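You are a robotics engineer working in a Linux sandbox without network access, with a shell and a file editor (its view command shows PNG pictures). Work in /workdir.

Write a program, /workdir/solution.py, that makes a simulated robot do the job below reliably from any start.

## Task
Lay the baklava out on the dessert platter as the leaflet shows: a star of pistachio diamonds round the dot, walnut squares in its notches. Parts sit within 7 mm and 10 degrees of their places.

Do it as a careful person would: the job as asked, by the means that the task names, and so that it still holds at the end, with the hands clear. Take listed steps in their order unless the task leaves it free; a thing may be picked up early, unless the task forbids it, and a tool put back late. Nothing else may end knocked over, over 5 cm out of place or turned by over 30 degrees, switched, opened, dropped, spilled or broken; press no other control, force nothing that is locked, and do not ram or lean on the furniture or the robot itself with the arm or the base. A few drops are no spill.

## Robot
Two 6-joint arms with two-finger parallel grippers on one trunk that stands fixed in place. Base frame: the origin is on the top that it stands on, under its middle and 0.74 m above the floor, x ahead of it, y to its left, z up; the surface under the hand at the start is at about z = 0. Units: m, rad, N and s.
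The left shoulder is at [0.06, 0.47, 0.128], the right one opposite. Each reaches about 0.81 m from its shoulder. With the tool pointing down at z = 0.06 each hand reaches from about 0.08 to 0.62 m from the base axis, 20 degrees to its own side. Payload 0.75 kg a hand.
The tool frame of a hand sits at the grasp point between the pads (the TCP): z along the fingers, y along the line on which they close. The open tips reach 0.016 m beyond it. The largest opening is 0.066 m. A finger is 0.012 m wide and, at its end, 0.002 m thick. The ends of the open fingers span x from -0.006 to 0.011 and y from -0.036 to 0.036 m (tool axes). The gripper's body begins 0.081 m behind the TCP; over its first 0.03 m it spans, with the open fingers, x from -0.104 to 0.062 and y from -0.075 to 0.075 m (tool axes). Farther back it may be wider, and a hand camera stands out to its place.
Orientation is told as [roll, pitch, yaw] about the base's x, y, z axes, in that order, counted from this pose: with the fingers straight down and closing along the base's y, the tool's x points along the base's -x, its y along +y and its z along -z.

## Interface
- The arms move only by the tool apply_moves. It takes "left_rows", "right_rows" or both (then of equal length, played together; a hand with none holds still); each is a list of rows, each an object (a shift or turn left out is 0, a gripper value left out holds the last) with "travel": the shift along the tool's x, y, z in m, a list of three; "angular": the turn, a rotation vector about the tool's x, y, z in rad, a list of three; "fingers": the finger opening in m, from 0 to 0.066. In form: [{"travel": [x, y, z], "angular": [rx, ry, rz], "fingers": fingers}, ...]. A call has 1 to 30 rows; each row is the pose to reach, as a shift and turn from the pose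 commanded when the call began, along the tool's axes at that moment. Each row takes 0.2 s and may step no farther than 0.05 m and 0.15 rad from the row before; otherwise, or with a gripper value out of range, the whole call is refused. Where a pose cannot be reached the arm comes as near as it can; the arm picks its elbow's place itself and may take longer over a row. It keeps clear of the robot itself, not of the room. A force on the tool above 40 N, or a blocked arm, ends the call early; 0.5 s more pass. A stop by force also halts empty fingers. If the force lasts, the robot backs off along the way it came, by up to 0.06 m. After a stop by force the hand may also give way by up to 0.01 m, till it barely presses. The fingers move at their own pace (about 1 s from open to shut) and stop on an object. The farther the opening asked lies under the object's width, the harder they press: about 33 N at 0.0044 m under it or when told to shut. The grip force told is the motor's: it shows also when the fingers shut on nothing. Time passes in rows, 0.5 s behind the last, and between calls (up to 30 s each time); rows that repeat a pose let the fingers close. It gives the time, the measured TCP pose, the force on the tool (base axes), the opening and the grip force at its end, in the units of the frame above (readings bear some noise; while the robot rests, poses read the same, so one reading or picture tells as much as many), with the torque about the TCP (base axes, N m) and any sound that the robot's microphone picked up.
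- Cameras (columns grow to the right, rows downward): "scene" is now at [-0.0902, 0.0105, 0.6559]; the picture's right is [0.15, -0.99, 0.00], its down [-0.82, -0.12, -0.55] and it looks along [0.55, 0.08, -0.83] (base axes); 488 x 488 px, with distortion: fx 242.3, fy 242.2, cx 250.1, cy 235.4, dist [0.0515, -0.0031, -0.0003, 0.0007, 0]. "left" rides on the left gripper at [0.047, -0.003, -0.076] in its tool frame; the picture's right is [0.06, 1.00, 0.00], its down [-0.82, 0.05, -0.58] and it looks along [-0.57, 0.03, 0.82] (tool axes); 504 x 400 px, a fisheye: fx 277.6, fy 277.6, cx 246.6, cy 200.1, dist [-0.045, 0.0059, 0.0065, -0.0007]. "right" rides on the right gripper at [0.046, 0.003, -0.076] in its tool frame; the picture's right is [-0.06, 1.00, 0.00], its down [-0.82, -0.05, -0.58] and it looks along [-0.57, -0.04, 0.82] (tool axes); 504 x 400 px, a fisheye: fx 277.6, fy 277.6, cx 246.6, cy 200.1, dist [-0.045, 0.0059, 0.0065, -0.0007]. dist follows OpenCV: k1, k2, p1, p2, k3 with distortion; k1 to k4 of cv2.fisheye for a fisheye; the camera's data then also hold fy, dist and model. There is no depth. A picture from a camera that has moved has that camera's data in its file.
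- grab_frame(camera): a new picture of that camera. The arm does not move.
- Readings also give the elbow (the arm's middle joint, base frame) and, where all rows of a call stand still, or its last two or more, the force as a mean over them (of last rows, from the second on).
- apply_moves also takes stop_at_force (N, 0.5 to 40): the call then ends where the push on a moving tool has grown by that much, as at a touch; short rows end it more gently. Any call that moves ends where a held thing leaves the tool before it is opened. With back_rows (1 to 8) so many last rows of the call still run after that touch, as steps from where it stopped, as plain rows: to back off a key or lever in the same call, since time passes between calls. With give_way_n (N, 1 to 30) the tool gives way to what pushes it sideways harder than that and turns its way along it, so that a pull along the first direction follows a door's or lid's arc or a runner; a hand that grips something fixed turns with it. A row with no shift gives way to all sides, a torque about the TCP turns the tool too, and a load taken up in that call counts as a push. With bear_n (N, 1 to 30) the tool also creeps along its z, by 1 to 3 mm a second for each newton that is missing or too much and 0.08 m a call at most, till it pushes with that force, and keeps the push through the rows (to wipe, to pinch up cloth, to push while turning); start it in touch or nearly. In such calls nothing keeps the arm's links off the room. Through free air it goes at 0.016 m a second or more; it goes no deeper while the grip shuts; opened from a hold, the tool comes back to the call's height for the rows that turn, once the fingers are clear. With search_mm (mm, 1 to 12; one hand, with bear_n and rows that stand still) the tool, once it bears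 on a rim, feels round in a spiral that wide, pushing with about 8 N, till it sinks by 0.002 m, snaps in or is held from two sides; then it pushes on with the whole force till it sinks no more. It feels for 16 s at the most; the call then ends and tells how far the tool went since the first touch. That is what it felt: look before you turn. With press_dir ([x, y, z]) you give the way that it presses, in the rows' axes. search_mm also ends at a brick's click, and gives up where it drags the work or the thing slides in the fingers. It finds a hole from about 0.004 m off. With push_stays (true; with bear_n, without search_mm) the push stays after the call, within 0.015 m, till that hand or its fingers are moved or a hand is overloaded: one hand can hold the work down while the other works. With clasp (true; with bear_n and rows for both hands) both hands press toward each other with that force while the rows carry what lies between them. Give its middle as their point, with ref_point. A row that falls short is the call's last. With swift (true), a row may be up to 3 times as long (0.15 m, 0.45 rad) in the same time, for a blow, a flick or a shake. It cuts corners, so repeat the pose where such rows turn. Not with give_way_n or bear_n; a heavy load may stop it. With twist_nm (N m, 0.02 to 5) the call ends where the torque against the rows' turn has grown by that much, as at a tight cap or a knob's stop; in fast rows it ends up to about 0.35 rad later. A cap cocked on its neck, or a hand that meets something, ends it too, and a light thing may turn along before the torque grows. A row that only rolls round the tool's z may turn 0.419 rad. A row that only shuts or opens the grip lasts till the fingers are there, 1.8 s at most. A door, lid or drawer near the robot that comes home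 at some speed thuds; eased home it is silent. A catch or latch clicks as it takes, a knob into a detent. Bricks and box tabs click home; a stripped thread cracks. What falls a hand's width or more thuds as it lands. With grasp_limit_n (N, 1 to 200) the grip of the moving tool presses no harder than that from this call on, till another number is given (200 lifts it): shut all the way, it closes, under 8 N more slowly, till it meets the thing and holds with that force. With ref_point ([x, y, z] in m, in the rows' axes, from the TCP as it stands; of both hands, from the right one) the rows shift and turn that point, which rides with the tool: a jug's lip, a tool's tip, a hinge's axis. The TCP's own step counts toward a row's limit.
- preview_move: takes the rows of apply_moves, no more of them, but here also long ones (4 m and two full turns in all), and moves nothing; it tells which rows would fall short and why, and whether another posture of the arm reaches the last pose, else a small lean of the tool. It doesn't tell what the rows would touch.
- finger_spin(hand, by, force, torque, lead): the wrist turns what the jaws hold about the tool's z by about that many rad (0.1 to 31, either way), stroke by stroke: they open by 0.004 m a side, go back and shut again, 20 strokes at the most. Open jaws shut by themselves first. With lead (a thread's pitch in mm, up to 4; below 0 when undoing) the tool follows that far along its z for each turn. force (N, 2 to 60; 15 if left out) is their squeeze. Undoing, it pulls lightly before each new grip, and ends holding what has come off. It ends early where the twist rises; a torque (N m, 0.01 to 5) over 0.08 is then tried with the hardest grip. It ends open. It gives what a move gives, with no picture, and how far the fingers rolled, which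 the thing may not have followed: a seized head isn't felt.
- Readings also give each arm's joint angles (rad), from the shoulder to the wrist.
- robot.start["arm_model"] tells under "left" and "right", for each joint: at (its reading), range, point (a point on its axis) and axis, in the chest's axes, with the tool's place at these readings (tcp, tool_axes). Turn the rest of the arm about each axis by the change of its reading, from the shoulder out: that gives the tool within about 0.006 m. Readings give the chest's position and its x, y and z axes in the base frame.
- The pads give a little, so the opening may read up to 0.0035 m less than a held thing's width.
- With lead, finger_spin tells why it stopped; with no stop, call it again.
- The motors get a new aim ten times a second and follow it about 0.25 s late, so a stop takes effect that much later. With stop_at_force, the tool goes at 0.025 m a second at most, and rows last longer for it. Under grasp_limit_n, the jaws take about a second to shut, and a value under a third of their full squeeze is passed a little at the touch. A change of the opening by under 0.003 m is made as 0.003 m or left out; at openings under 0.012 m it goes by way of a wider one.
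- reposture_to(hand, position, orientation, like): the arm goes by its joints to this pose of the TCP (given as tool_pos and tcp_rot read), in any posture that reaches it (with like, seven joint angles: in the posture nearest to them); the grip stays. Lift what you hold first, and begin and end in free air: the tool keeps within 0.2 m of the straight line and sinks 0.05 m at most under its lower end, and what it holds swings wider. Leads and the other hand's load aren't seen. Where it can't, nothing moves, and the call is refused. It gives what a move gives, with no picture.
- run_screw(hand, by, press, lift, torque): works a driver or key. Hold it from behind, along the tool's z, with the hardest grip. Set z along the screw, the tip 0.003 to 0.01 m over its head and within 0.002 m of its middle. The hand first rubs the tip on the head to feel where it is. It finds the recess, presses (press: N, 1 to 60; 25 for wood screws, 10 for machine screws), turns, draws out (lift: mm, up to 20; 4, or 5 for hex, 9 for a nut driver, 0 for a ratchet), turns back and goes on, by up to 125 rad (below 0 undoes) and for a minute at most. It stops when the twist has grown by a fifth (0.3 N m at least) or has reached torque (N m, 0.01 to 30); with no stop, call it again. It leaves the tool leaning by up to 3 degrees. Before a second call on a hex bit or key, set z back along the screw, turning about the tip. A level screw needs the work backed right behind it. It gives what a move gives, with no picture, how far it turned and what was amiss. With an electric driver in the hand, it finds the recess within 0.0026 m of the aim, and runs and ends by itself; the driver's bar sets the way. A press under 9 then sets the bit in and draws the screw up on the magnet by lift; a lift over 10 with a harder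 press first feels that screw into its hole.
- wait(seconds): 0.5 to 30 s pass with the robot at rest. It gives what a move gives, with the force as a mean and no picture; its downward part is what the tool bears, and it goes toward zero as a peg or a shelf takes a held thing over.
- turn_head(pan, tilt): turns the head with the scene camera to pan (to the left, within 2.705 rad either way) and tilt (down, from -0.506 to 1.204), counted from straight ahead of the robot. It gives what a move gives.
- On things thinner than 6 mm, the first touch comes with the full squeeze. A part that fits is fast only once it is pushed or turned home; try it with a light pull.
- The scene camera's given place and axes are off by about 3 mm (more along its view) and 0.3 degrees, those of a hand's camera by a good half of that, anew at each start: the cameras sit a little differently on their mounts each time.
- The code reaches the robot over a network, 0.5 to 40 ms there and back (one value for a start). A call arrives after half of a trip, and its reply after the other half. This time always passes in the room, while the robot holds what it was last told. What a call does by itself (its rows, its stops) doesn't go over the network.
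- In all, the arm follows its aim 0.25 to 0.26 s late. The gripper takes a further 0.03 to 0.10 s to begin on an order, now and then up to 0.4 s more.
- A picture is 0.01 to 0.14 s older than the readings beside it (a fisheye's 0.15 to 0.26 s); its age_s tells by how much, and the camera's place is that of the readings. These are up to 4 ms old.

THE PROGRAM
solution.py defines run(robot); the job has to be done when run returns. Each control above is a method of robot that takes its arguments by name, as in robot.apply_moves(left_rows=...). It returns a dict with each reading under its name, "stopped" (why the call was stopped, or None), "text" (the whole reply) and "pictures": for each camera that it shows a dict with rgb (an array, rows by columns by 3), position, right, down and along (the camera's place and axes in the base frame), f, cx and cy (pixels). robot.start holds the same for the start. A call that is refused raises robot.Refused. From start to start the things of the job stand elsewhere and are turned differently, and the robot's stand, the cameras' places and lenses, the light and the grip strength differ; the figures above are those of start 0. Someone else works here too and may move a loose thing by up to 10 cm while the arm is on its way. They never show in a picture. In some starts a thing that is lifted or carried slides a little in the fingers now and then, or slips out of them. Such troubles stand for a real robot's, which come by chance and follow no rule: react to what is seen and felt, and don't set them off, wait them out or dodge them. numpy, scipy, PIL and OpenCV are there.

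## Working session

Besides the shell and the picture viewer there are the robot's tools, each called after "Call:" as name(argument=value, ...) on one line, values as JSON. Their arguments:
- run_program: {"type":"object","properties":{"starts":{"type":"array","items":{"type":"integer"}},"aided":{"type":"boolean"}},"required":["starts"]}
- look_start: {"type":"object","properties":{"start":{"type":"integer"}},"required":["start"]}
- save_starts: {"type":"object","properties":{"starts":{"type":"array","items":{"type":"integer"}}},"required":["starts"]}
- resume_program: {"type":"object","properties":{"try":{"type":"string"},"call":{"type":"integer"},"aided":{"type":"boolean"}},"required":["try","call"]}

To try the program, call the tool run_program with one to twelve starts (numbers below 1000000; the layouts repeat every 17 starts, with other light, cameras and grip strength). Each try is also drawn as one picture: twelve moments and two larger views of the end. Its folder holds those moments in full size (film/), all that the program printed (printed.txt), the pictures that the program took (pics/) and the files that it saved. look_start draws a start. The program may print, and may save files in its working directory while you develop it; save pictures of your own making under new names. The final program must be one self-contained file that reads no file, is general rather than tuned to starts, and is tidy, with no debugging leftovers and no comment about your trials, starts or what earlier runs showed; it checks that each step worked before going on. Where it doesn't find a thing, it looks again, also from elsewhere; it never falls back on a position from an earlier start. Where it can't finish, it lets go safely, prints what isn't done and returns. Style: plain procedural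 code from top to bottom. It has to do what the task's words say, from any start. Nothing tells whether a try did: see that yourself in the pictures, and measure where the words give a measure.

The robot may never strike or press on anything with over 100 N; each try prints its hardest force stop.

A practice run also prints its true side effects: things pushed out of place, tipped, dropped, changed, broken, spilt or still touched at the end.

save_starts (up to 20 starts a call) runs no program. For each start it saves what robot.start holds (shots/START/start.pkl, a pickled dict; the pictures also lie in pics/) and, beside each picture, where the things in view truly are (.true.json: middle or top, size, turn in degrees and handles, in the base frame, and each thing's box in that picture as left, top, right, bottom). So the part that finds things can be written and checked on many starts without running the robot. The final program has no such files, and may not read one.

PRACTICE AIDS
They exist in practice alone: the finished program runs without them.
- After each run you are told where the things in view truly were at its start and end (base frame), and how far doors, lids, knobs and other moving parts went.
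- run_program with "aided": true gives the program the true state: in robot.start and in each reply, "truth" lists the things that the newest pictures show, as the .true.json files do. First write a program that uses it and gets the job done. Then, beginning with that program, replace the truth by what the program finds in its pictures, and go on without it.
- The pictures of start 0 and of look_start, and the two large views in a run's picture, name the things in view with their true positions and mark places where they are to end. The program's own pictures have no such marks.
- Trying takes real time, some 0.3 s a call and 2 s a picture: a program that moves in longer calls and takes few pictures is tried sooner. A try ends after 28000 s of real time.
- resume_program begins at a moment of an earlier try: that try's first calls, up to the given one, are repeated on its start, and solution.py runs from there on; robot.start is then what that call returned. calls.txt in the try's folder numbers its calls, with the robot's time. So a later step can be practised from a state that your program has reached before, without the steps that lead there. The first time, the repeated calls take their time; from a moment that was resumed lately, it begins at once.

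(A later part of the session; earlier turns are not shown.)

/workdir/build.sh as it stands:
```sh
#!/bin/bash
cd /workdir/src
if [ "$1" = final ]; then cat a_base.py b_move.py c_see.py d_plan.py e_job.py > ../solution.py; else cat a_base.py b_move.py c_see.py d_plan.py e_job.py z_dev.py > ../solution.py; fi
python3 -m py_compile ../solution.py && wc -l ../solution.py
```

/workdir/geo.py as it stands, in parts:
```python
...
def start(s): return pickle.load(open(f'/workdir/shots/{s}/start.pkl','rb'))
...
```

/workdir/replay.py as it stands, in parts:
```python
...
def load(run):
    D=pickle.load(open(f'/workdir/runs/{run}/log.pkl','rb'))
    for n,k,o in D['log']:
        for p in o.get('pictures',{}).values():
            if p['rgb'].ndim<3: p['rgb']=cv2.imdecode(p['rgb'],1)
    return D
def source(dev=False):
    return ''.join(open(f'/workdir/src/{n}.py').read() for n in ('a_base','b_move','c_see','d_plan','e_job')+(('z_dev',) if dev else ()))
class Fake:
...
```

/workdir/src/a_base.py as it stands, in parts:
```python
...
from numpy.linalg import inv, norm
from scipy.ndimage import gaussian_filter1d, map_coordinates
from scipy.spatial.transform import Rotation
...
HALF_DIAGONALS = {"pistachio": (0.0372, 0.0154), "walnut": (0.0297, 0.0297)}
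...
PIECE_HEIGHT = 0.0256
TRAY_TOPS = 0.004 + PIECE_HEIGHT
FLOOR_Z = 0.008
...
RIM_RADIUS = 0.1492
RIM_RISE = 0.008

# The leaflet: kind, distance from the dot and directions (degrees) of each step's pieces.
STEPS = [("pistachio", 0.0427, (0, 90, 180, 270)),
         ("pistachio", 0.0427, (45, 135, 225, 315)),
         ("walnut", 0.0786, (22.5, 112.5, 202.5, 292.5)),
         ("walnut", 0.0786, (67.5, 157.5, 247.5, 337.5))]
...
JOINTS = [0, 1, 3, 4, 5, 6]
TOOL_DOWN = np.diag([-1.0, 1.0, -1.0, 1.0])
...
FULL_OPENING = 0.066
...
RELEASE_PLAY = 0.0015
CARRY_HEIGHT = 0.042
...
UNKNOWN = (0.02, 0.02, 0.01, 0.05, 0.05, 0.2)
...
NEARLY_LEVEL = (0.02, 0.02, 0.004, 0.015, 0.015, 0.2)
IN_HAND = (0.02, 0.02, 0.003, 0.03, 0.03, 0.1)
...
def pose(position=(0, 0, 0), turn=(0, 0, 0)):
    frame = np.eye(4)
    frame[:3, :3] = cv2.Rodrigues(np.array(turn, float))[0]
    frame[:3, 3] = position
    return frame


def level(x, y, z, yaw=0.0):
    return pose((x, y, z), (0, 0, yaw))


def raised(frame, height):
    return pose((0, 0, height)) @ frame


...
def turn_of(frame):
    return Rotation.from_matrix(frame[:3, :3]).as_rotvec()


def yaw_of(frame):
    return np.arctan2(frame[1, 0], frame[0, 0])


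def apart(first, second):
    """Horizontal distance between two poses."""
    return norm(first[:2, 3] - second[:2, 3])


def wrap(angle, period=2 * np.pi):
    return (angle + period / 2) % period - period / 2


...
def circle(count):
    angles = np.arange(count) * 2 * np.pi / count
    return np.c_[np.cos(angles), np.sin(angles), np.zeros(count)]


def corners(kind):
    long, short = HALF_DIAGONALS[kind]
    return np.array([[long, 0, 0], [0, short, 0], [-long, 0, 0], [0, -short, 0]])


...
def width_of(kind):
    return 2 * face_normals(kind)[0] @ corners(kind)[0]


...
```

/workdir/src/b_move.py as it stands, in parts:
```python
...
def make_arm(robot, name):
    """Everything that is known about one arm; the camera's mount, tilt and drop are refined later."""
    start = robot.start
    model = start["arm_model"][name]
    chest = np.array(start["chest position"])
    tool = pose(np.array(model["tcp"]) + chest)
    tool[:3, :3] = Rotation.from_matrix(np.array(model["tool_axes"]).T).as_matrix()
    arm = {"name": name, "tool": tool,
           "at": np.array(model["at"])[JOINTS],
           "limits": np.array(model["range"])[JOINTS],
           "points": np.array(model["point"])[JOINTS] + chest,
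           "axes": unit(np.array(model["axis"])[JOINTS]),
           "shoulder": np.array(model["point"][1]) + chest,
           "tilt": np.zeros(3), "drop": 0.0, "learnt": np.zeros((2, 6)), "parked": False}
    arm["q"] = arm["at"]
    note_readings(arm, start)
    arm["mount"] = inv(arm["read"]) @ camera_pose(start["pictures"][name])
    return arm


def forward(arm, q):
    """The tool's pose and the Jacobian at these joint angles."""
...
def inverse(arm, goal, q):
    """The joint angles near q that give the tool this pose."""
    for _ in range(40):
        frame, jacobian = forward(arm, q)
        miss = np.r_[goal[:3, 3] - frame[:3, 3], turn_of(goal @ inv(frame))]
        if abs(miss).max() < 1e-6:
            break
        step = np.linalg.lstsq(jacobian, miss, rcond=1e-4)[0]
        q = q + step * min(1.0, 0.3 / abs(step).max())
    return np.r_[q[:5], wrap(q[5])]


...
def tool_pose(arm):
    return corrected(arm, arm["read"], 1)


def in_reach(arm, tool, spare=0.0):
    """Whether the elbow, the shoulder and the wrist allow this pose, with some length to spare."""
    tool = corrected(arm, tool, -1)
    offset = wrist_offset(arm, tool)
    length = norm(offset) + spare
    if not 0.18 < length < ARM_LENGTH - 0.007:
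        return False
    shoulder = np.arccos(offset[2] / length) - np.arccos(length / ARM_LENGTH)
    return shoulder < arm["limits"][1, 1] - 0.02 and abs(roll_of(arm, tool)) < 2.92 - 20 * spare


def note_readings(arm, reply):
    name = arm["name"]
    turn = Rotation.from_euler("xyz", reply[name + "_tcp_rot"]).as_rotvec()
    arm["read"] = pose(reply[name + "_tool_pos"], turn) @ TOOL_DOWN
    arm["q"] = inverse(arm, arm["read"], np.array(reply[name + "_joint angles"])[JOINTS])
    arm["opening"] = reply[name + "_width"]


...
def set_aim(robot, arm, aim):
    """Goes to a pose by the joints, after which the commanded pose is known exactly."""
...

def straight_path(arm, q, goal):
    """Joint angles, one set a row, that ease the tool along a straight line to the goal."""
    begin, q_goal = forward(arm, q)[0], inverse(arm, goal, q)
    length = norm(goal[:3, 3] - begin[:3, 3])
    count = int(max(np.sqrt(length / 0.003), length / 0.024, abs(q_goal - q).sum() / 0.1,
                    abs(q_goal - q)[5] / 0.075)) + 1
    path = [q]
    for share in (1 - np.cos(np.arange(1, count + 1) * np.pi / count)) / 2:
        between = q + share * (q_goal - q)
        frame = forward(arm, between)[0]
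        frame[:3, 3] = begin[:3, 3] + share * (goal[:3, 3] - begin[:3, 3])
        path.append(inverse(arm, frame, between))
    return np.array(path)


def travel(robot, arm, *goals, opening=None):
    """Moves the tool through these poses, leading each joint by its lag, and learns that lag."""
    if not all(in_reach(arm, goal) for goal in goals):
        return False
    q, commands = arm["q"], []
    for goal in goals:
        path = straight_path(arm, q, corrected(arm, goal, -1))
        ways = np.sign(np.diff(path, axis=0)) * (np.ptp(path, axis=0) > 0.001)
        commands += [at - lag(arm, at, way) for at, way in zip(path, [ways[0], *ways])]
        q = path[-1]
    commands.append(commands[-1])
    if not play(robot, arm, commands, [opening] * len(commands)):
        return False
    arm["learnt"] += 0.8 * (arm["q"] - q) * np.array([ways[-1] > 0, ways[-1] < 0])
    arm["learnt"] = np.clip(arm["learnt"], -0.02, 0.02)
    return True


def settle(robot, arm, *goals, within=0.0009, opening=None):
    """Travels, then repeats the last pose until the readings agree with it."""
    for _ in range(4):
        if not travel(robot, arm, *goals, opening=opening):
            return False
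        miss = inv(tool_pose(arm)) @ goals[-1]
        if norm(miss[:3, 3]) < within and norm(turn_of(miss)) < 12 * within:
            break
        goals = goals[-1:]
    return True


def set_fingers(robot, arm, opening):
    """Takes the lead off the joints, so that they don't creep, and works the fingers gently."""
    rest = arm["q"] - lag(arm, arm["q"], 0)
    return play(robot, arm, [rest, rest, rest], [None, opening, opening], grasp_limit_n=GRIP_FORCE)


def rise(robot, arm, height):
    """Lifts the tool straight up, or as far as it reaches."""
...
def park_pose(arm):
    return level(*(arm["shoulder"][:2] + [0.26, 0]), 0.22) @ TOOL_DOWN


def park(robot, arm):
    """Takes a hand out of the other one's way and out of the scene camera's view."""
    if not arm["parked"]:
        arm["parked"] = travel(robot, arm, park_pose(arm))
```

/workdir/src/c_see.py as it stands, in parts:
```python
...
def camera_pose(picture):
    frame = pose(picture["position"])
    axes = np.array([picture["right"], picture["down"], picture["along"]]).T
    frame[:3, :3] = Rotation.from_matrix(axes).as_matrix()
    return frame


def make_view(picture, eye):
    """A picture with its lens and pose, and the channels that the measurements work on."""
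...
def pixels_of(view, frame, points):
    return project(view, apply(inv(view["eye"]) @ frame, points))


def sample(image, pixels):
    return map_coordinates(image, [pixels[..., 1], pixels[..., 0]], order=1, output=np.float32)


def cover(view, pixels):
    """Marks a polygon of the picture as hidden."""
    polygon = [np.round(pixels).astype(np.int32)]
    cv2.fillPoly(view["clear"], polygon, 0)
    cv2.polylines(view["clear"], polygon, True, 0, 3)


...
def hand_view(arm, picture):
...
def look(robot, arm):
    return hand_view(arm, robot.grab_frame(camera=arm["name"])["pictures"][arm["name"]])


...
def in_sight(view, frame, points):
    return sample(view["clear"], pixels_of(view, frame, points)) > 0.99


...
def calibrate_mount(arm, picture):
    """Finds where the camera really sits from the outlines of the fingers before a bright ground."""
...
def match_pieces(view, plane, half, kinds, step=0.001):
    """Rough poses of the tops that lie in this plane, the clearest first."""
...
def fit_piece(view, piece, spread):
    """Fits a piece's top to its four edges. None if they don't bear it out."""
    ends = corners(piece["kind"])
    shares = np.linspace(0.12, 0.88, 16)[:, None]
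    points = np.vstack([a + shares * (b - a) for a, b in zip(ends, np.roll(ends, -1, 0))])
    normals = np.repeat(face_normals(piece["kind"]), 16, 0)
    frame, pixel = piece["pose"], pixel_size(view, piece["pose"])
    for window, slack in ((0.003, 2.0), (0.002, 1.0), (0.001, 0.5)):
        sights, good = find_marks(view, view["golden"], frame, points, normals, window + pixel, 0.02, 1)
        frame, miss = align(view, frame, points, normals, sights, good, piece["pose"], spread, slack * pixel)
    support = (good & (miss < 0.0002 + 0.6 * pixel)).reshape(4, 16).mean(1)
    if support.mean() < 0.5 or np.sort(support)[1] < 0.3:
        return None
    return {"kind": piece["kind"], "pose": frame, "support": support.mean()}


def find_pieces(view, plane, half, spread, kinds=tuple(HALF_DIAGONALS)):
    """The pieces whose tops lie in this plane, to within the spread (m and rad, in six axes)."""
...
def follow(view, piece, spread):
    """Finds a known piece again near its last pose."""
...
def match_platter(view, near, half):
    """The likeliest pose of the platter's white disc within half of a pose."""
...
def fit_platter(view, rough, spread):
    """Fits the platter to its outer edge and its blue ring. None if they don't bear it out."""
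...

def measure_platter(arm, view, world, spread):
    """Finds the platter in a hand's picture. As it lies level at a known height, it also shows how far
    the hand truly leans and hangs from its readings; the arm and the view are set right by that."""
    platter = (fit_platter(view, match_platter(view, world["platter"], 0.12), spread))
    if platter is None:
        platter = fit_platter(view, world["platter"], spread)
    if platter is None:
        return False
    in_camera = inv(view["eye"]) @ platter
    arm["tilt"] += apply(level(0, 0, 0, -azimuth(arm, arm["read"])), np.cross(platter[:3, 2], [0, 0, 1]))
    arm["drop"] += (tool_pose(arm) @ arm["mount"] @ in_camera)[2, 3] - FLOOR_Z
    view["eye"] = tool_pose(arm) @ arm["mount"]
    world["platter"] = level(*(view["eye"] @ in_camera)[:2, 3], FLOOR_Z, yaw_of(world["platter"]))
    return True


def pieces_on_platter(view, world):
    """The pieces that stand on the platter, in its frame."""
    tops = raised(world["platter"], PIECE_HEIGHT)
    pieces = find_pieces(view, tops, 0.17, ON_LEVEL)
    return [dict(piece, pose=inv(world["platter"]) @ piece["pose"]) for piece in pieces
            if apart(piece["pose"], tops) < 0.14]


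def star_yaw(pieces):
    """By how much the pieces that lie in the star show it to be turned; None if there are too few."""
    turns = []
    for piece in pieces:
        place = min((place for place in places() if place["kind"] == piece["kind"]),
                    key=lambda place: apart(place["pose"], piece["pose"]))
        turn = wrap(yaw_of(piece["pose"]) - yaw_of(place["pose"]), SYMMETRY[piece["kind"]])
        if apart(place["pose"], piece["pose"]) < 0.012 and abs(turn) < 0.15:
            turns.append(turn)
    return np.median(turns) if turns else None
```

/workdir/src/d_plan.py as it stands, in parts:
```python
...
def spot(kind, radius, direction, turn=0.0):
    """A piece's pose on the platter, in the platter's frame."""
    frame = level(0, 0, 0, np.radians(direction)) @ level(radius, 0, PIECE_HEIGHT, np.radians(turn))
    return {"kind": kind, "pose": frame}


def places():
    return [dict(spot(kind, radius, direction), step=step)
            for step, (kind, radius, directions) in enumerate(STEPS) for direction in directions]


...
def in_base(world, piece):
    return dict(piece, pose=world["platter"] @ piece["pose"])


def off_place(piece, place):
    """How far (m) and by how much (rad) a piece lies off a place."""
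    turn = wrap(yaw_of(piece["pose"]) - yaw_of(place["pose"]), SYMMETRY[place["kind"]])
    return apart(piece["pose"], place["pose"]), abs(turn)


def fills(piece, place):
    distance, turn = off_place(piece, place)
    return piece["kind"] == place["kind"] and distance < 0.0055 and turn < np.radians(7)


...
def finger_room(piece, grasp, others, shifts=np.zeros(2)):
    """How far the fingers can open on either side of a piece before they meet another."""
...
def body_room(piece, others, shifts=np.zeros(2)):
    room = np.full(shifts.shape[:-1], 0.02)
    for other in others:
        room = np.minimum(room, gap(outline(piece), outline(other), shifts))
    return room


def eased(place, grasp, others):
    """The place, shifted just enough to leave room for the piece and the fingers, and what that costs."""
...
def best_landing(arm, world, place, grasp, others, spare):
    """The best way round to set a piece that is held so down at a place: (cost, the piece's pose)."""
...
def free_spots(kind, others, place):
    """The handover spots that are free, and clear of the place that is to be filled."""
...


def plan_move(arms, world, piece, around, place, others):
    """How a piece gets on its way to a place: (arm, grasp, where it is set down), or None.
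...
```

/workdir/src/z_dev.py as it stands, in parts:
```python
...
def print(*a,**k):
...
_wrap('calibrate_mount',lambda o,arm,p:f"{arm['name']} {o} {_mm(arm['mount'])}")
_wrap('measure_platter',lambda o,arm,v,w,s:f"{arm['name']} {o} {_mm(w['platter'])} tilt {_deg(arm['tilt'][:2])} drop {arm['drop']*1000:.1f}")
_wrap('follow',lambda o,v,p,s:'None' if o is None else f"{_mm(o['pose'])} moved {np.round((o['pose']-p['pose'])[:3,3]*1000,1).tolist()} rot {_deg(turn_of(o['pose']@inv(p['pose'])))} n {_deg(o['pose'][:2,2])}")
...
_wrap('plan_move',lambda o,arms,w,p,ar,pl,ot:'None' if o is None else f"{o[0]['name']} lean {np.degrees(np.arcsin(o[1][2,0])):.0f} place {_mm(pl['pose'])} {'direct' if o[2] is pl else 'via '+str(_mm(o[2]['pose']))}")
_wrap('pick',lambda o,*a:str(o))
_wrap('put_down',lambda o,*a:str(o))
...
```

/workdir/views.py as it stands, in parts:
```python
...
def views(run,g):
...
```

View /workdir/v/a.png

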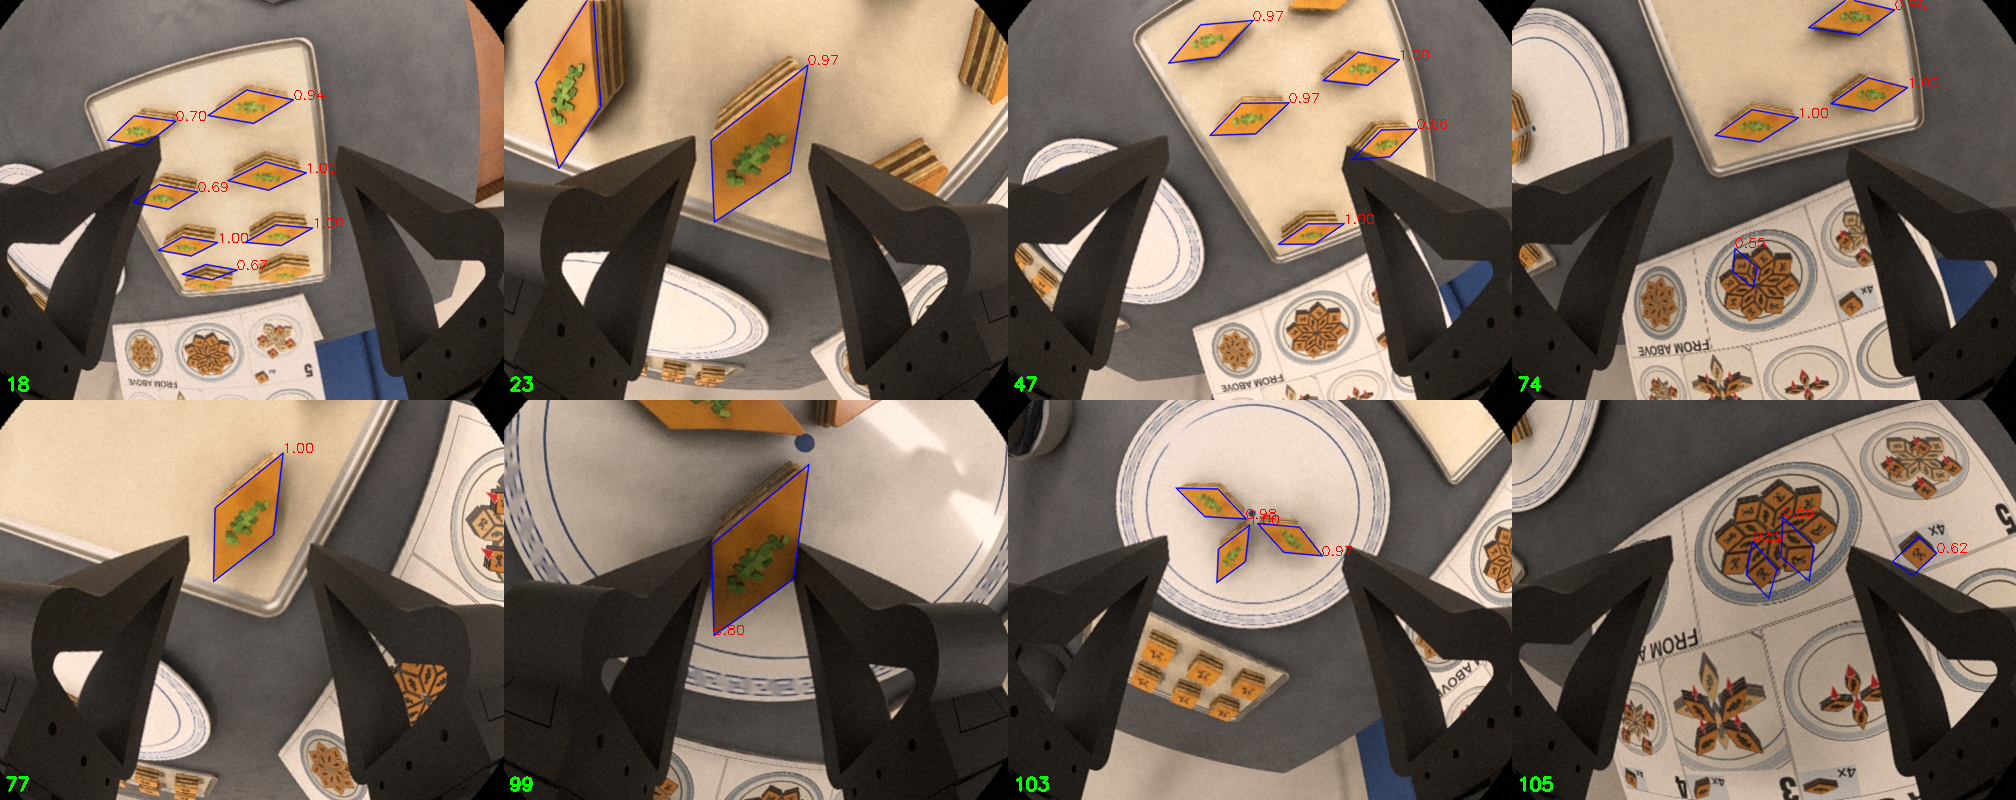

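```bash
cd /workdir/src && python3 - <<'EOF'
def sub(f,a,b):
    s=open(f).read(); assert s.count(a)==1,(f,a,s.count(a)); open(f,'w').write(s.replace(a,b))
def between(f,a,b,new):
    s=open(f).read(); i=s.index(a); j=s.index(b,i) if b else len(s); open(f,'w').write(s[:i]+new+s[j:])
sub('a_base.py','''RIM_RISE = 0.008
''','''RIM_RISE = 0.008

# The key pattern on the platter's rim: two of its waves (per turn), from 0.129 m outward, mm by mm.
RIM_WAVES = {56: np.array([1, 4, 8, 4, -3, 0, 4, 5, -1j, -4j, -5j, 2j, 3j, -2j, -13j, -4j]) / 20,
             32: np.array([1, 2, 4, 4, 3, 4, 7, 8, 8, 8, 6, 4, 3, 3, 2, 0]) / 20}
''')
# --- moves
sub('b_move.py','''    arm["read"] = pose(reply[name + "_tool_pos"], turn) @ TOOL_DOWN
    arm["q"] = inverse(arm, arm["read"], np.array(reply[name + "_joint angles"])[JOINTS])
''','''    read = pose(reply[name + "_tool_pos"], turn) @ TOOL_DOWN
    q = np.array(reply[name + "_joint angles"])[JOINTS]
    frame, jacobian = forward(arm, q)
    weighted = jacobian.T * [12, 12, 12, 0.5, 0.5, 0.5]
    arm["q"] = q + np.linalg.solve(weighted @ jacobian + np.eye(6), weighted @ difference(read, frame))
    arm["read"] = forward(arm, arm["q"])[0]
''')
sub('b_move.py','''def note_readings(arm, reply):
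''','''def note_readings(arm, reply):
    """Blends the read joint angles and the read pose, which err in different ways."""
''')
sub('b_move.py','''np.r_[goal[:3, 3] - frame[:3, 3], turn_of(goal @ inv(frame))]''','difference(goal, frame)')
sub('b_move.py','''    arm["q"] = arm["at"]
''','')
sub('a_base.py','''def yaw_of(frame):''','''def difference(goal, frame):
    """The shift and the turn from one pose to another."""
    return np.r_[goal[:3, 3] - frame[:3, 3], turn_of(goal @ inv(frame))]


def yaw_of(frame):''')
between('b_move.py','def straight_path','def travel','''def straight_path(arm, q, goal):
    """Joint angles, one set a row, that ease the tool along a straight line to the goal."""
    q_goal = inverse(arm, goal, q)
    frames = [forward(arm, between)[0] for between in np.linspace(q, q_goal, 7)]
    length = norm(goal[:3, 3] - frames[0][:3, 3])
    turn = 6 * max(norm(turn_of(inv(first) @ second)) for first, second in zip(frames, frames[1:]))
    count, paces = int(np.sqrt(length / 0.004)), np.zeros(1)
    while paces.sum() < max(length / 0.032, turn / 0.125, abs(q_goal - q)[:3].max() / 0.12, 0.1):
        count += 1
        paces = np.minimum(np.minimum(np.arange(count) + 1, count - np.arange(count)) / 3.5, 1)
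    path = [q]
    for share in np.cumsum(paces) / paces.sum():
        between = q + share * (q_goal - q)
        frame = forward(arm, between)[0]
        frame[:3, 3] = (1 - share) * frames[0][:3, 3] + share * goal[:3, 3]
        path.append(inverse(arm, frame, between))
    return np.array(path)


''')
sub('b_move.py','+= 0.8 * (arm','+= 0.45 * (arm')
sub('b_move.py','< 2.92 - 20 * spare','< 2.85 - 20 * spare')
between('b_move.py','def settle','def set_fingers','''def settle(robot, arm, *goals, within=0.0012, opening=None):
    """Travels, then repeats the last pose until the readings agree with it."""
    for _ in range(3):
        if not travel(robot, arm, *goals, opening=opening):
            return False
        if norm(difference(goals[-1], tool_pose(arm)) * [1, 1, 0.6, 0.03, 0.03, 0.03]) < within:
            break
        goals = goals[-1:]
    return True


''')
# --- seeing
sub('c_see.py','''    support = (good & (miss < 0.0002 + 0.6 * pixel)).reshape(4, 16).mean(1)
    if support.mean() < 0.5 or np.sort(support)[1] < 0.3:
        return None
    return {"kind": piece["kind"], "pose": frame, "support": support.mean()}
''','''    support = (good & (miss < 0.0002 + 0.6 * pixel)).reshape(4, 16).mean(1)
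    shown = in_sight(view, frame, points + 2 * pixel * normals).mean()
    if support.mean() < max(0.5, 0.7 * shown) or np.sort(support)[1] < 0.3:
        return None
    return {"kind": piece["kind"], "pose": frame, "support": support.mean()}
''')
between('c_see.py','def star_yaw',None,'')
sub('c_see.py','def measure_platter(','''def rim_turn(view, platter):
    """By how much the platter is turned from this pose, going by the pattern on its rim."""
    radii = (0.129 + 0.001 * np.arange(16))[:, None, None]
    pixels = pixels_of(view, platter, circle(896) * radii + (0.005 + 0.3 * (radii - 0.138)) * [0, 0, 1])
    shown = ((sample(view["clear"], pixels) > 0.99) & (sample(view["golden"], pixels) < 0.4)).all(0)
    shown = minimum_filter1d(shown, 17, mode="wrap")
    if shown.mean() < 0.04:
        return 0.0
    band = sample(view["red"], pixels)
    waves = np.fft.rfft((band / (uniform_filter1d(band, 16, mode="wrap") + 1) - 1) * shown) / shown.sum()
    fine, coarse = (waves[:, count] @ RIM_WAVES[count].conj() for count in (56, 32))
    if abs(fine) < 0.012:
        return 0.0
    turns = (np.arange(-3, 4) * 2 * np.pi - np.angle(fine)) / 56
    return turns[np.argmax((coarse * np.exp(32j * turns)).real / 0.03 - (turns / 0.14) ** 2)]


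def measure_platter(''')
sub('c_see.py','''    platter = (fit_platter(view, match_platter(view, world["platter"], 0.12), spread))
''','''    platter = fit_platter(view, match_platter(view, world["platter"], 0.12), spread)
''')
sub('c_see.py','''    world["platter"] = level(*(view["eye"] @ in_camera)[:2, 3], FLOOR_Z, yaw_of(world["platter"]))
''','''    platter = level(*(view["eye"] @ in_camera)[:2, 3], FLOOR_Z, yaw_of(world["platter"]))
    world["platter"] = platter @ level(0, 0, 0, rim_turn(view, platter))
''')
sub('a_base.py','import gaussian_filter1d, map_coordinates','import gaussian_filter1d, map_coordinates, minimum_filter1d, uniform_filter1d')
EOF
cat > e_job.py <<'EOF'
# ---------------------------------------------------------------- looking round

def take_turn(robot, arms, arm):
    for other in arms:
        if other is not arm:
            park(robot, other)


def nearest_arm(arms, frame):
    return min(arms, key=lambda arm: norm(frame[:2, 3] - arm["shoulder"][:2]))


def face(robot, arms, arm, target, distance=0.29, swing=0.0):
    """Points the hand's camera at a target from this distance, as steeply as the arm reaches."""
    take_turn(robot, arms, arm)
    way = target[:2, 3] - arm["shoulder"][:2]
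    ahead = arm["mount"][:3, 3] + distance * np.array([-np.sin(0.3), 0, np.cos(0.3)])
    for lean in np.radians(np.arange(0, 37, 4)):
        goal = (level(*target[:3, 3], np.arctan2(way[1], way[0])) @ pose(turn=(0, -lean, 0))
                @ level(0, 0, 0, swing) @ TOOL_DOWN @ pose(-ahead))
        if in_reach(arm, goal, 0.015):
            return travel(robot, arm, goal, opening=None if arm["holding"] else FULL_OPENING)
    return False


def scene_view(robot, arms):
    take_turn(robot, arms, None)
    picture = robot.grab_frame(camera="scene")["pictures"]["scene"]
    return make_view(picture, camera_pose(picture))


def spot_platter(robot, arms, world):
    table = level(0.35, 0, 0, yaw_of(world["platter"]))
    world["platter"] = match_platter(scene_view(robot, arms), table, 0.3)


def calibrate(robot, arms, arm, world):
    """Learns the camera's place on the hand and the hand's true lean, over the white platter."""
    for swing in (0.0, 0.0, 0.6, -0.6):
        if face(robot, arms, arm, world["platter"], 0.22, swing):
            picture = robot.grab_frame(camera=arm["name"])["pictures"][arm["name"]]
            if calibrate_mount(arm, picture) and measure_platter(arm, hand_view(arm, picture), world, UNKNOWN):
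                return True
        spot_platter(robot, arms, world)
    return False


def view_platter(robot, arms, arm, world):
    """A measured picture of the whole platter, or None."""
    for swing in (0.0, 0.0, 0.5, -0.5):
        aimed = world["platter"]
        if face(robot, arms, arm, aimed, swing=swing):
            view = look(robot, arm)
            if measure_platter(arm, view, world, UNKNOWN):
                if apart(aimed, world["platter"]) < 0.025:
                    return view
                continue
        spot_platter(robot, arms, world)
        if not arm["holding"]:
            arm = nearest_arm(arms, world["platter"])
    return None


def survey(robot, arms, arm, world):
    """Notes what lies on the platter."""
    view = view_platter(robot, arms, arm, world)
    if view:
        world["laid"] = pieces_on_platter(view, world)
    return view is not None


def off_platter(world, pieces):
    return [piece for piece in pieces if apart(piece["pose"], world["platter"]) > 0.14]


def scene_leads(robot, arms, kind):
    """Where the scene camera shows something like a piece; what looks most like this kind comes first."""
    leads = []
    for lead in match_pieces(scene_view(robot, arms), level(0.3, 0, TRAY_TOPS), 0.64, HALF_DIAGONALS, 0.002):
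        if all(apart(lead["pose"], other["pose"]) > 0.03 for other in leads):
            leads.append(lead)
    return sorted(leads, key=lambda lead: -lead["score"] * (2 if lead["kind"] == kind else 1))


def find_supply(robot, arms, world, kind):
    """A piece of this kind that lies off the platter, and its neighbours.

    Looks first where such pieces were last seen, then wherever the scene camera shows something like
    one. A piece counts only when two views agree on it, which rules out the leaflet's drawings."""
    for from_scene in (False, True):
        leads = off_platter(world, scene_leads(robot, arms, kind) if from_scene else world["supply"][kind])
        for _ in range(14 if from_scene else 3):
            if not leads:
                break
            target = level(*leads[0]["pose"][:2, 3], TRAY_TOPS)
            arm = nearest_arm(arms, target)
            seen = []
            if norm(target[:2, 3] - arm["shoulder"][:2]) < 0.66 and face(robot, arms, arm, target):
                seen = find_pieces(look(robot, arm), target, 0.17, NEARLY_LEVEL)
            wanted = [piece for piece in off_platter(world, seen) if piece["kind"] == kind]
            wanted.sort(key=lambda piece: apart(piece["pose"], world["platter"]))
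            for piece in wanted:
                if any(apart(piece["pose"], lead["pose"]) < 0.025 for lead in leads):
                    world["supply"][kind] = [other for other in wanted if other is not piece] + [
                        lead for lead in leads if not from_scene and not near_any(lead, seen)]
                    return piece, [other for other in seen if other is not piece]
            leads = wanted + [lead for lead in leads[1:] if not near_any(lead, seen)]
    return None, []


def near_any(piece, others):
    return any(apart(piece["pose"], other["pose"]) < 0.03 for other in others)


# ---------------------------------------------------------------- handling

def over(arm, goal):
    """The goal, at the height that the tool has now."""
    return raised(goal, tool_pose(arm)[2, 3] - goal[2, 3])


def holds(arm, kind):
    arm["holding"] = abs(arm["opening"] - width_of(kind)) < 0.004
    return arm["holding"]


def let_go(robot, arm, kind):
    """Opens just clear of the piece and draws the fingers straight up."""
    set_fingers(robot, arm, max(width_of(kind), arm["opening"]) + 2 * RELEASE_PLAY)
    arm["holding"] = False
    rise(robot, arm, CARRY_HEIGHT)


def pick(robot, arm, piece, grasp, around):
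    """Takes a piece by two opposite faces and lifts it. Gives the tool's pose at the grip, or None."""
    kind = piece["kind"]
    play = np.clip(finger_room(piece, grasp, around) - 0.001, RELEASE_PLAY, 0.007)
    path, within = [raised(piece["pose"] @ grasp, CARRY_HEIGHT)], 0.006
    for _ in range(6):
        if not settle(robot, arm, *path, within=within, opening=width_of(kind) + 2 * play):
            break
        piece = follow(look(robot, arm), piece, NEARLY_LEVEL)
        if piece is None:
            break
        goal = piece["pose"] @ grasp
        aside, above = apart(goal, tool_pose(arm)), tool_pose(arm)[2, 3] - goal[2, 3]
        if above < 0.005 and aside < 0.004:
            if max(aside, abs(above)) > 0.0013 and not settle(robot, arm, goal):
                break
            if set_fingers(robot, arm, 0.0) and holds(arm, kind):
                return goal if rise(robot, arm, CARRY_HEIGHT) and holds(arm, kind) else None
            let_go(robot, arm, kind)
            return None
        if above < 0.008 and aside > play:
            path = [raised(tool_pose(arm), 0.025), raised(goal, 0.025)]
        elif above > 0.02 and (play < 0.005 or aside > 0.015):
            path, within = [raised(goal, 0.025), raised(goal, 0.014)], 0.0012
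        else:
            path, within = [raised(goal, min(above, 0.02)), goal], 0.003
    rise(robot, arm, CARRY_HEIGHT)
    return None


def cover_piece(view, piece):
    top = corners(piece["kind"]) * 1.05
    pixels = pixels_of(view, piece["pose"], np.vstack([top, top - [0, 0, PIECE_HEIGHT]]))
    cover(view, cv2.convexHull(pixels.astype(np.float32))[:, 0])


def choose_landing(arm, world, place, grasp):
    """The place, the right way round for this grasp; if it is blocked or out of reach, a free spot."""
    others = world["laid"]
    cost, landing = best_landing(arm, world, place, grasp, others, 0.0)
    if cost < np.inf and body_room(eased(landing, grasp, others)[0], others) > 0.0008:
        return landing
    options = [best_landing(arm, world, waiting, grasp, others, 0.003)
               for waiting in free_spots(place["kind"], others, place)]
    cost, landing = min(options, key=lambda option: option[0], default=(np.inf, None))
    return landing if cost < np.inf else None


def put_down(robot, arms, arm, world, place, grasp):
    """Carries the held piece over its place and lowers it by sight. Tells whether it stands there."""
    kind, measured, landing = place["kind"], False, None
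    for attempt in range(12):
        landing = landing or choose_landing(arm, world, place, grasp)
        if landing is None:
            return False
        goal = world["platter"] @ eased(landing, grasp, world["laid"])[0]["pose"] @ grasp
        aside, above = apart(goal, tool_pose(arm)), tool_pose(arm)[2, 3] - goal[2, 3]
        if measured and aside < 0.0012 + 0.0001 * attempt and above < 0.0013:
            return True
        if not measured or aside > 0.012:
            done = above > 0.7 * CARRY_HEIGHT or rise(robot, arm, CARRY_HEIGHT - above)
            done = done and settle(robot, arm, raised(goal, CARRY_HEIGHT), within=0.005)
        elif above > 0.02:
            done = settle(robot, arm, raised(goal, 0.033), raised(goal, 0.012), within=0.002)
        else:
            done = aside < 0.0012 or settle(robot, arm, over(arm, goal))
            done = done and settle(robot, arm, raised(goal, -0.0004))
        if not holds(arm, kind):
            return False
        view = look(robot, arm)
        held = follow(view, {"kind": kind, "pose": tool_pose(arm) @ inv(grasp)}, IN_HAND)
        if held:
            grasp = inv(held["pose"]) @ tool_pose(arm)
        cover_piece(view, {"kind": kind, "pose": tool_pose(arm) @ inv(grasp)})
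        measured = measure_platter(arm, view, world, NEARLY_LEVEL)
        if not measured:
            rise(robot, arm, CARRY_HEIGHT)
            if view_platter(robot, arms, arm, world) is None:
                return False
        elif (tool_pose(arm) @ inv(grasp))[2, 3] > FLOOR_Z + 2 * PIECE_HEIGHT:
            seen = pieces_on_platter(view, world)
            world["laid"] = seen + [piece for piece in world["laid"] if body_room(piece, seen) > -0.004]
            landing = None
        if not done:
            landing = None
    return False


def put_back(robot, arm, kind, grip):
    """Sets the held piece down where it was taken."""
    rise(robot, arm, CARRY_HEIGHT / 2)
    settle(robot, arm, raised(grip, CARRY_HEIGHT), grip)
    let_go(robot, arm, kind)


# ---------------------------------------------------------------- the job

def open_places(world):
    return [place for place in places() if not any(fills(piece, place) for piece in world["laid"])]


def strays(world):
    return [piece for piece in world["laid"] if not any(fills(piece, place) for place in places())]


def take_from_platter(world, stray):
    world["laid"] = [piece for piece in world["laid"] if piece is not stray]
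    return in_base(world, stray), [in_base(world, piece) for piece in world["laid"]]


def next_move(robot, arms, world):
    """The piece to move next, its neighbours and its place. Pieces that lie just off their places come
    first, then the leaflet's steps in order, each from the far side to the near one."""
    todo = open_places(world)
    for place in todo:
        for stray in strays(world):
            distance, turn = off_place(stray, place)
            if stray["kind"] == place["kind"] and distance < 0.013 and turn < 0.5:
                return *take_from_platter(world, stray), place
    todo = [place for place in todo if place["step"] == todo[0]["step"]]
    waiting = [stray for stray in strays(world) if stray["kind"] == todo[0]["kind"]]
    if waiting:
        piece, around = take_from_platter(world, waiting[0])
    else:
        piece, around = find_supply(robot, arms, world, todo[0]["kind"])
    if piece is None:
        return None, [], None
    return piece, around, max(todo, key=lambda place: apart(in_base(world, place)["pose"], piece["pose"]))


def run(robot):
    arms = [make_arm(robot, name) for name in ("left", "right")]
    world = {"platter": level(0, 0, 0), "laid": [], "supply": {kind: [] for kind in HALF_DIAGONALS}}
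    for arm in arms:
        set_aim(robot, arm, park_pose(arm))
        arm["parked"] = True
    spot_platter(robot, arms, world)
    for arm in arms[::-1]:
        if not calibrate(robot, arms, arm, world):
            print("not calibrated")
    for _ in range(32):
        if not survey(robot, arms, arm, world):
            print("no platter")
            break
        if not open_places(world):
            break
        piece, around, place = next_move(robot, arms, world)
        if piece is None:
            print("no supply")
            break
        plan = plan_move(arms, world, piece, around, place, world["laid"])
        if plan is None:
            print("no plan")
            break
        arm, grasp, landing = plan
        take_turn(robot, arms, arm)
        grip = pick(robot, arm, piece, grasp, around)
        if grip is not None and put_down(robot, arms, arm, world, landing, grasp):
            let_go(robot, arm, piece["kind"])
        elif arm["holding"]:
            put_back(robot, arm, piece["kind"], grip)
    take_turn(robot, arms, None)
EOF
sed -i 's/"learnt": np.zeros((2, 6)), "parked": False}/"learnt": np.zeros((2, 6)),\n           "parked": False, "holding": False}/' b_move.py
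sed -i "s/_wrap('pick',lambda o,\*a:str(o))/_wrap('pick',lambda o,*a:str(o is not None))/; s/tilt {_deg(arm\['tilt'\]\[:2\])} drop/yaw {np.degrees(yaw_of(w['platter'])):.1f} tilt {_deg(arm['tilt'][:2])} drop/" z_dev.py
/workdir/build.sh
cd /workdir; cat > t6.py <<'EOF'
from views import *
import json,time
exec(source())
np.set_printoptions(precision=2,suppress=True,linewidth=220)
V=views('006_start9',globals()); print([round(float(np.degrees(yaw_of(e['platter']))),2) for e in V if e['ok']])
# dry plan over all layouts
for s in range(17):
    rb=Fake(dict(start=pickle.load(open(f'shots/{s}/start.pkl','rb')),log=[])); T=json.load(open(f'shots/{s}/pics/000_scene.true.json'))['things']
    arms=[make_arm(rb,h) for h in ('left','right')]
    w={'platter':level(*T[0]['centre'][:2],FLOOR_Z,wrap(np.radians(T[0]['yaw']),np.pi/4)),'laid':[]}
    S={k:[{'kind':k,'pose':level(*t['centre'][:2],TRAY_TOPS,np.radians(t['yaw']+(45 if k=='walnut' else 0)))} for t in T if k in t['name']] for k in HALF_DIAGONALS}
    S['walnut'].append(S['walnut'][-1]); out=[]; t0=time.time(); worst=0
    globals()['find_supply']=lambda r,a,w,k:(S[k].pop(0),[])
    while open_places(w) and len(out)<30:
        piece,around,place=next_move(None,arms,w); plan=plan_move(arms,w,piece,around,place,w['laid'])
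        if plan is None: out.append('NONE'); break
        arm,grasp,landing=plan; l=eased(choose_landing(arm,w,landing,grasp),grasp,w['laid'])[0]; w['laid'].append(l)
        worst=max(worst,apart(l['pose'],landing['pose']))
        out.append(f"{arm['name'][0]}{np.degrees(np.arcsin(grasp[2,0])):.0f}{'' if landing is place else '>'}")
    print(s,' '.join(out),'worst',round(worst*1000,1),round(time.time()-t0,1))
EOF
python3 t6.py
```

```text
1155 ../solution.py
[-0.36, -0.91, -0.18, -0.93, -1.42, -1.53, -0.27, -1.4, -1.56, -1.65, -0.22, -0.77, -1.02, -1.3, -0.18]
0 l0 l0 l0 l0 l0 l0 l0 l0 r-24 r-16 r0 r0 r0> l0 r0 r8 r0 worst 3.8 1.3
1 l-16 l-8 l0 l0 l-8 l-16 l0 l0 r0 r0 r0 r0 r0 r0 r0 r0 worst 2.3 1.1
2 l-24 l-24 l8 l-8 l0> r0 l24 l-8 l24 r-16 r-8 r0 r0 r-16 r0 r0 r0 worst 3.8 1.2
3 l0 l0 l0 l0 l0 l0 l0 l0 r0> l0 r0> l0 r-8 r-8 r0> l0 r24 r0> l0 r0 worst 3.8 2.0
4 l0> r0 r-16 l-16 l-8 l0> r0 r-24 l24 l-8 r0 r0 r0 r0 r0 r0 r0 r0 worst 2.3 1.6
5 l0 l0 l0 l0 l0 l0 l0 l0 r-8> l0 r-8> l0 r-16 r-16 r-8> l0 r-8> l0 r-8> l0 r-8 worst 3.8 2.1
6 l0 l0 l0 l0 l0 l0 l0 l0 r0> l0 r-24 r0 r0 r0> l0 r-16 r16 r0 worst 2.3 1.6
7 l0 l0 l0 l0 l0 l-8 l0 l0 r0> l0 r0> r-8 r0> l0 r0 r0> l-8 r16 r24 r0 worst 2.3 2.2
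8 l0> r0 l0> r0 l24 l-16 l0> r0 l0> r0 l-16 l0> r0 r0 r0 r0 r0 r0 r0 r0 r0 worst 2.3 2.3
9 l-8 l0 l0 l0 l0 l-8 l0 l0 r-8 r0 r0 r0 r8 r0 r0 r0 worst 3.8 1.1
10 l0> r0 l-24 l-16 l-8 l0> r0 l24 l-8 l-24 r-8 r0 r0 r0 r-8 r0 r0 r0 worst 3.8 1.5
11 l0> r0 l0> r0 l0> r0 l-24 l0> r0 l0> r0 l-16 l0> r0 r8 r0 r0 r0 r-8 r0 r0 r0 worst 2.3 2.3
12 l0> r0 l-24 l-8 l0 l-24 l16 l0 l8 r-8 r0 r0 r0 r8 r0 r0 r0 worst 3.8 1.1
13 l0 l0 l0 l0 l0 l-8 l0 l0 r0> l0 r0> r-8 r0> l0 r0 r0> l-8 r-16 r-24 r0 worst 2.3 2.3
14 l-8 l0 l0 l0 l-8 l0 l0 l0 r0> l0 r0> r-8 r0> l0 r0 r0> l-8 r-16 r-24 r0 worst 2.3 2.2
15 l-8 l-8 l0 l0 l0 l-8 l0 l0 r-24 r-16 r0 r0 r24 r0 r-8 r0 worst 3.8 1.0
16 l24 l-16 l-8 l0 l-16 l-24 l0 l-8 r0 r0 r0 r0 r-8 r0 r0 r0 worst 2.3 1.0
```

```bash
cd /workdir/src && cat > /workdir/ed.py <<'EOF'
def sub(f,a,b):
    f='/workdir/src/'+f; s=open(f).read(); assert s.count(a)==1,(f,a,s.count(a)); open(f,'w').write(s.replace(a,b))
def between(f,a,b,new):
    f='/workdir/src/'+f; s=open(f).read(); i=s.index(a); j=s.index(b,i) if b else len(s); open(f,'w').write(s[:i]+new+s[j:])
EOF
cd /workdir; python3 - <<'EOF'
from ed import *
between('e_job.py','''        piece, around = find_supply(robot, arms, world, todo[0]["kind"])''','def run','''        piece, around = find_supply(robot, arms, world, todo[0]["kind"])
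        if piece is None:
            return None, [], None
        world["source"] = piece["pose"]
    return piece, around, max(todo, key=lambda place: apart(in_base(world, place)["pose"], world["source"]))


''')
sub('e_job.py','''"laid": [], "supply"''','''"source": level(0, 0, 0), "laid": [],
             "supply"''')
EOF
./build.sh
```

```text
1157 ../solution.py
```

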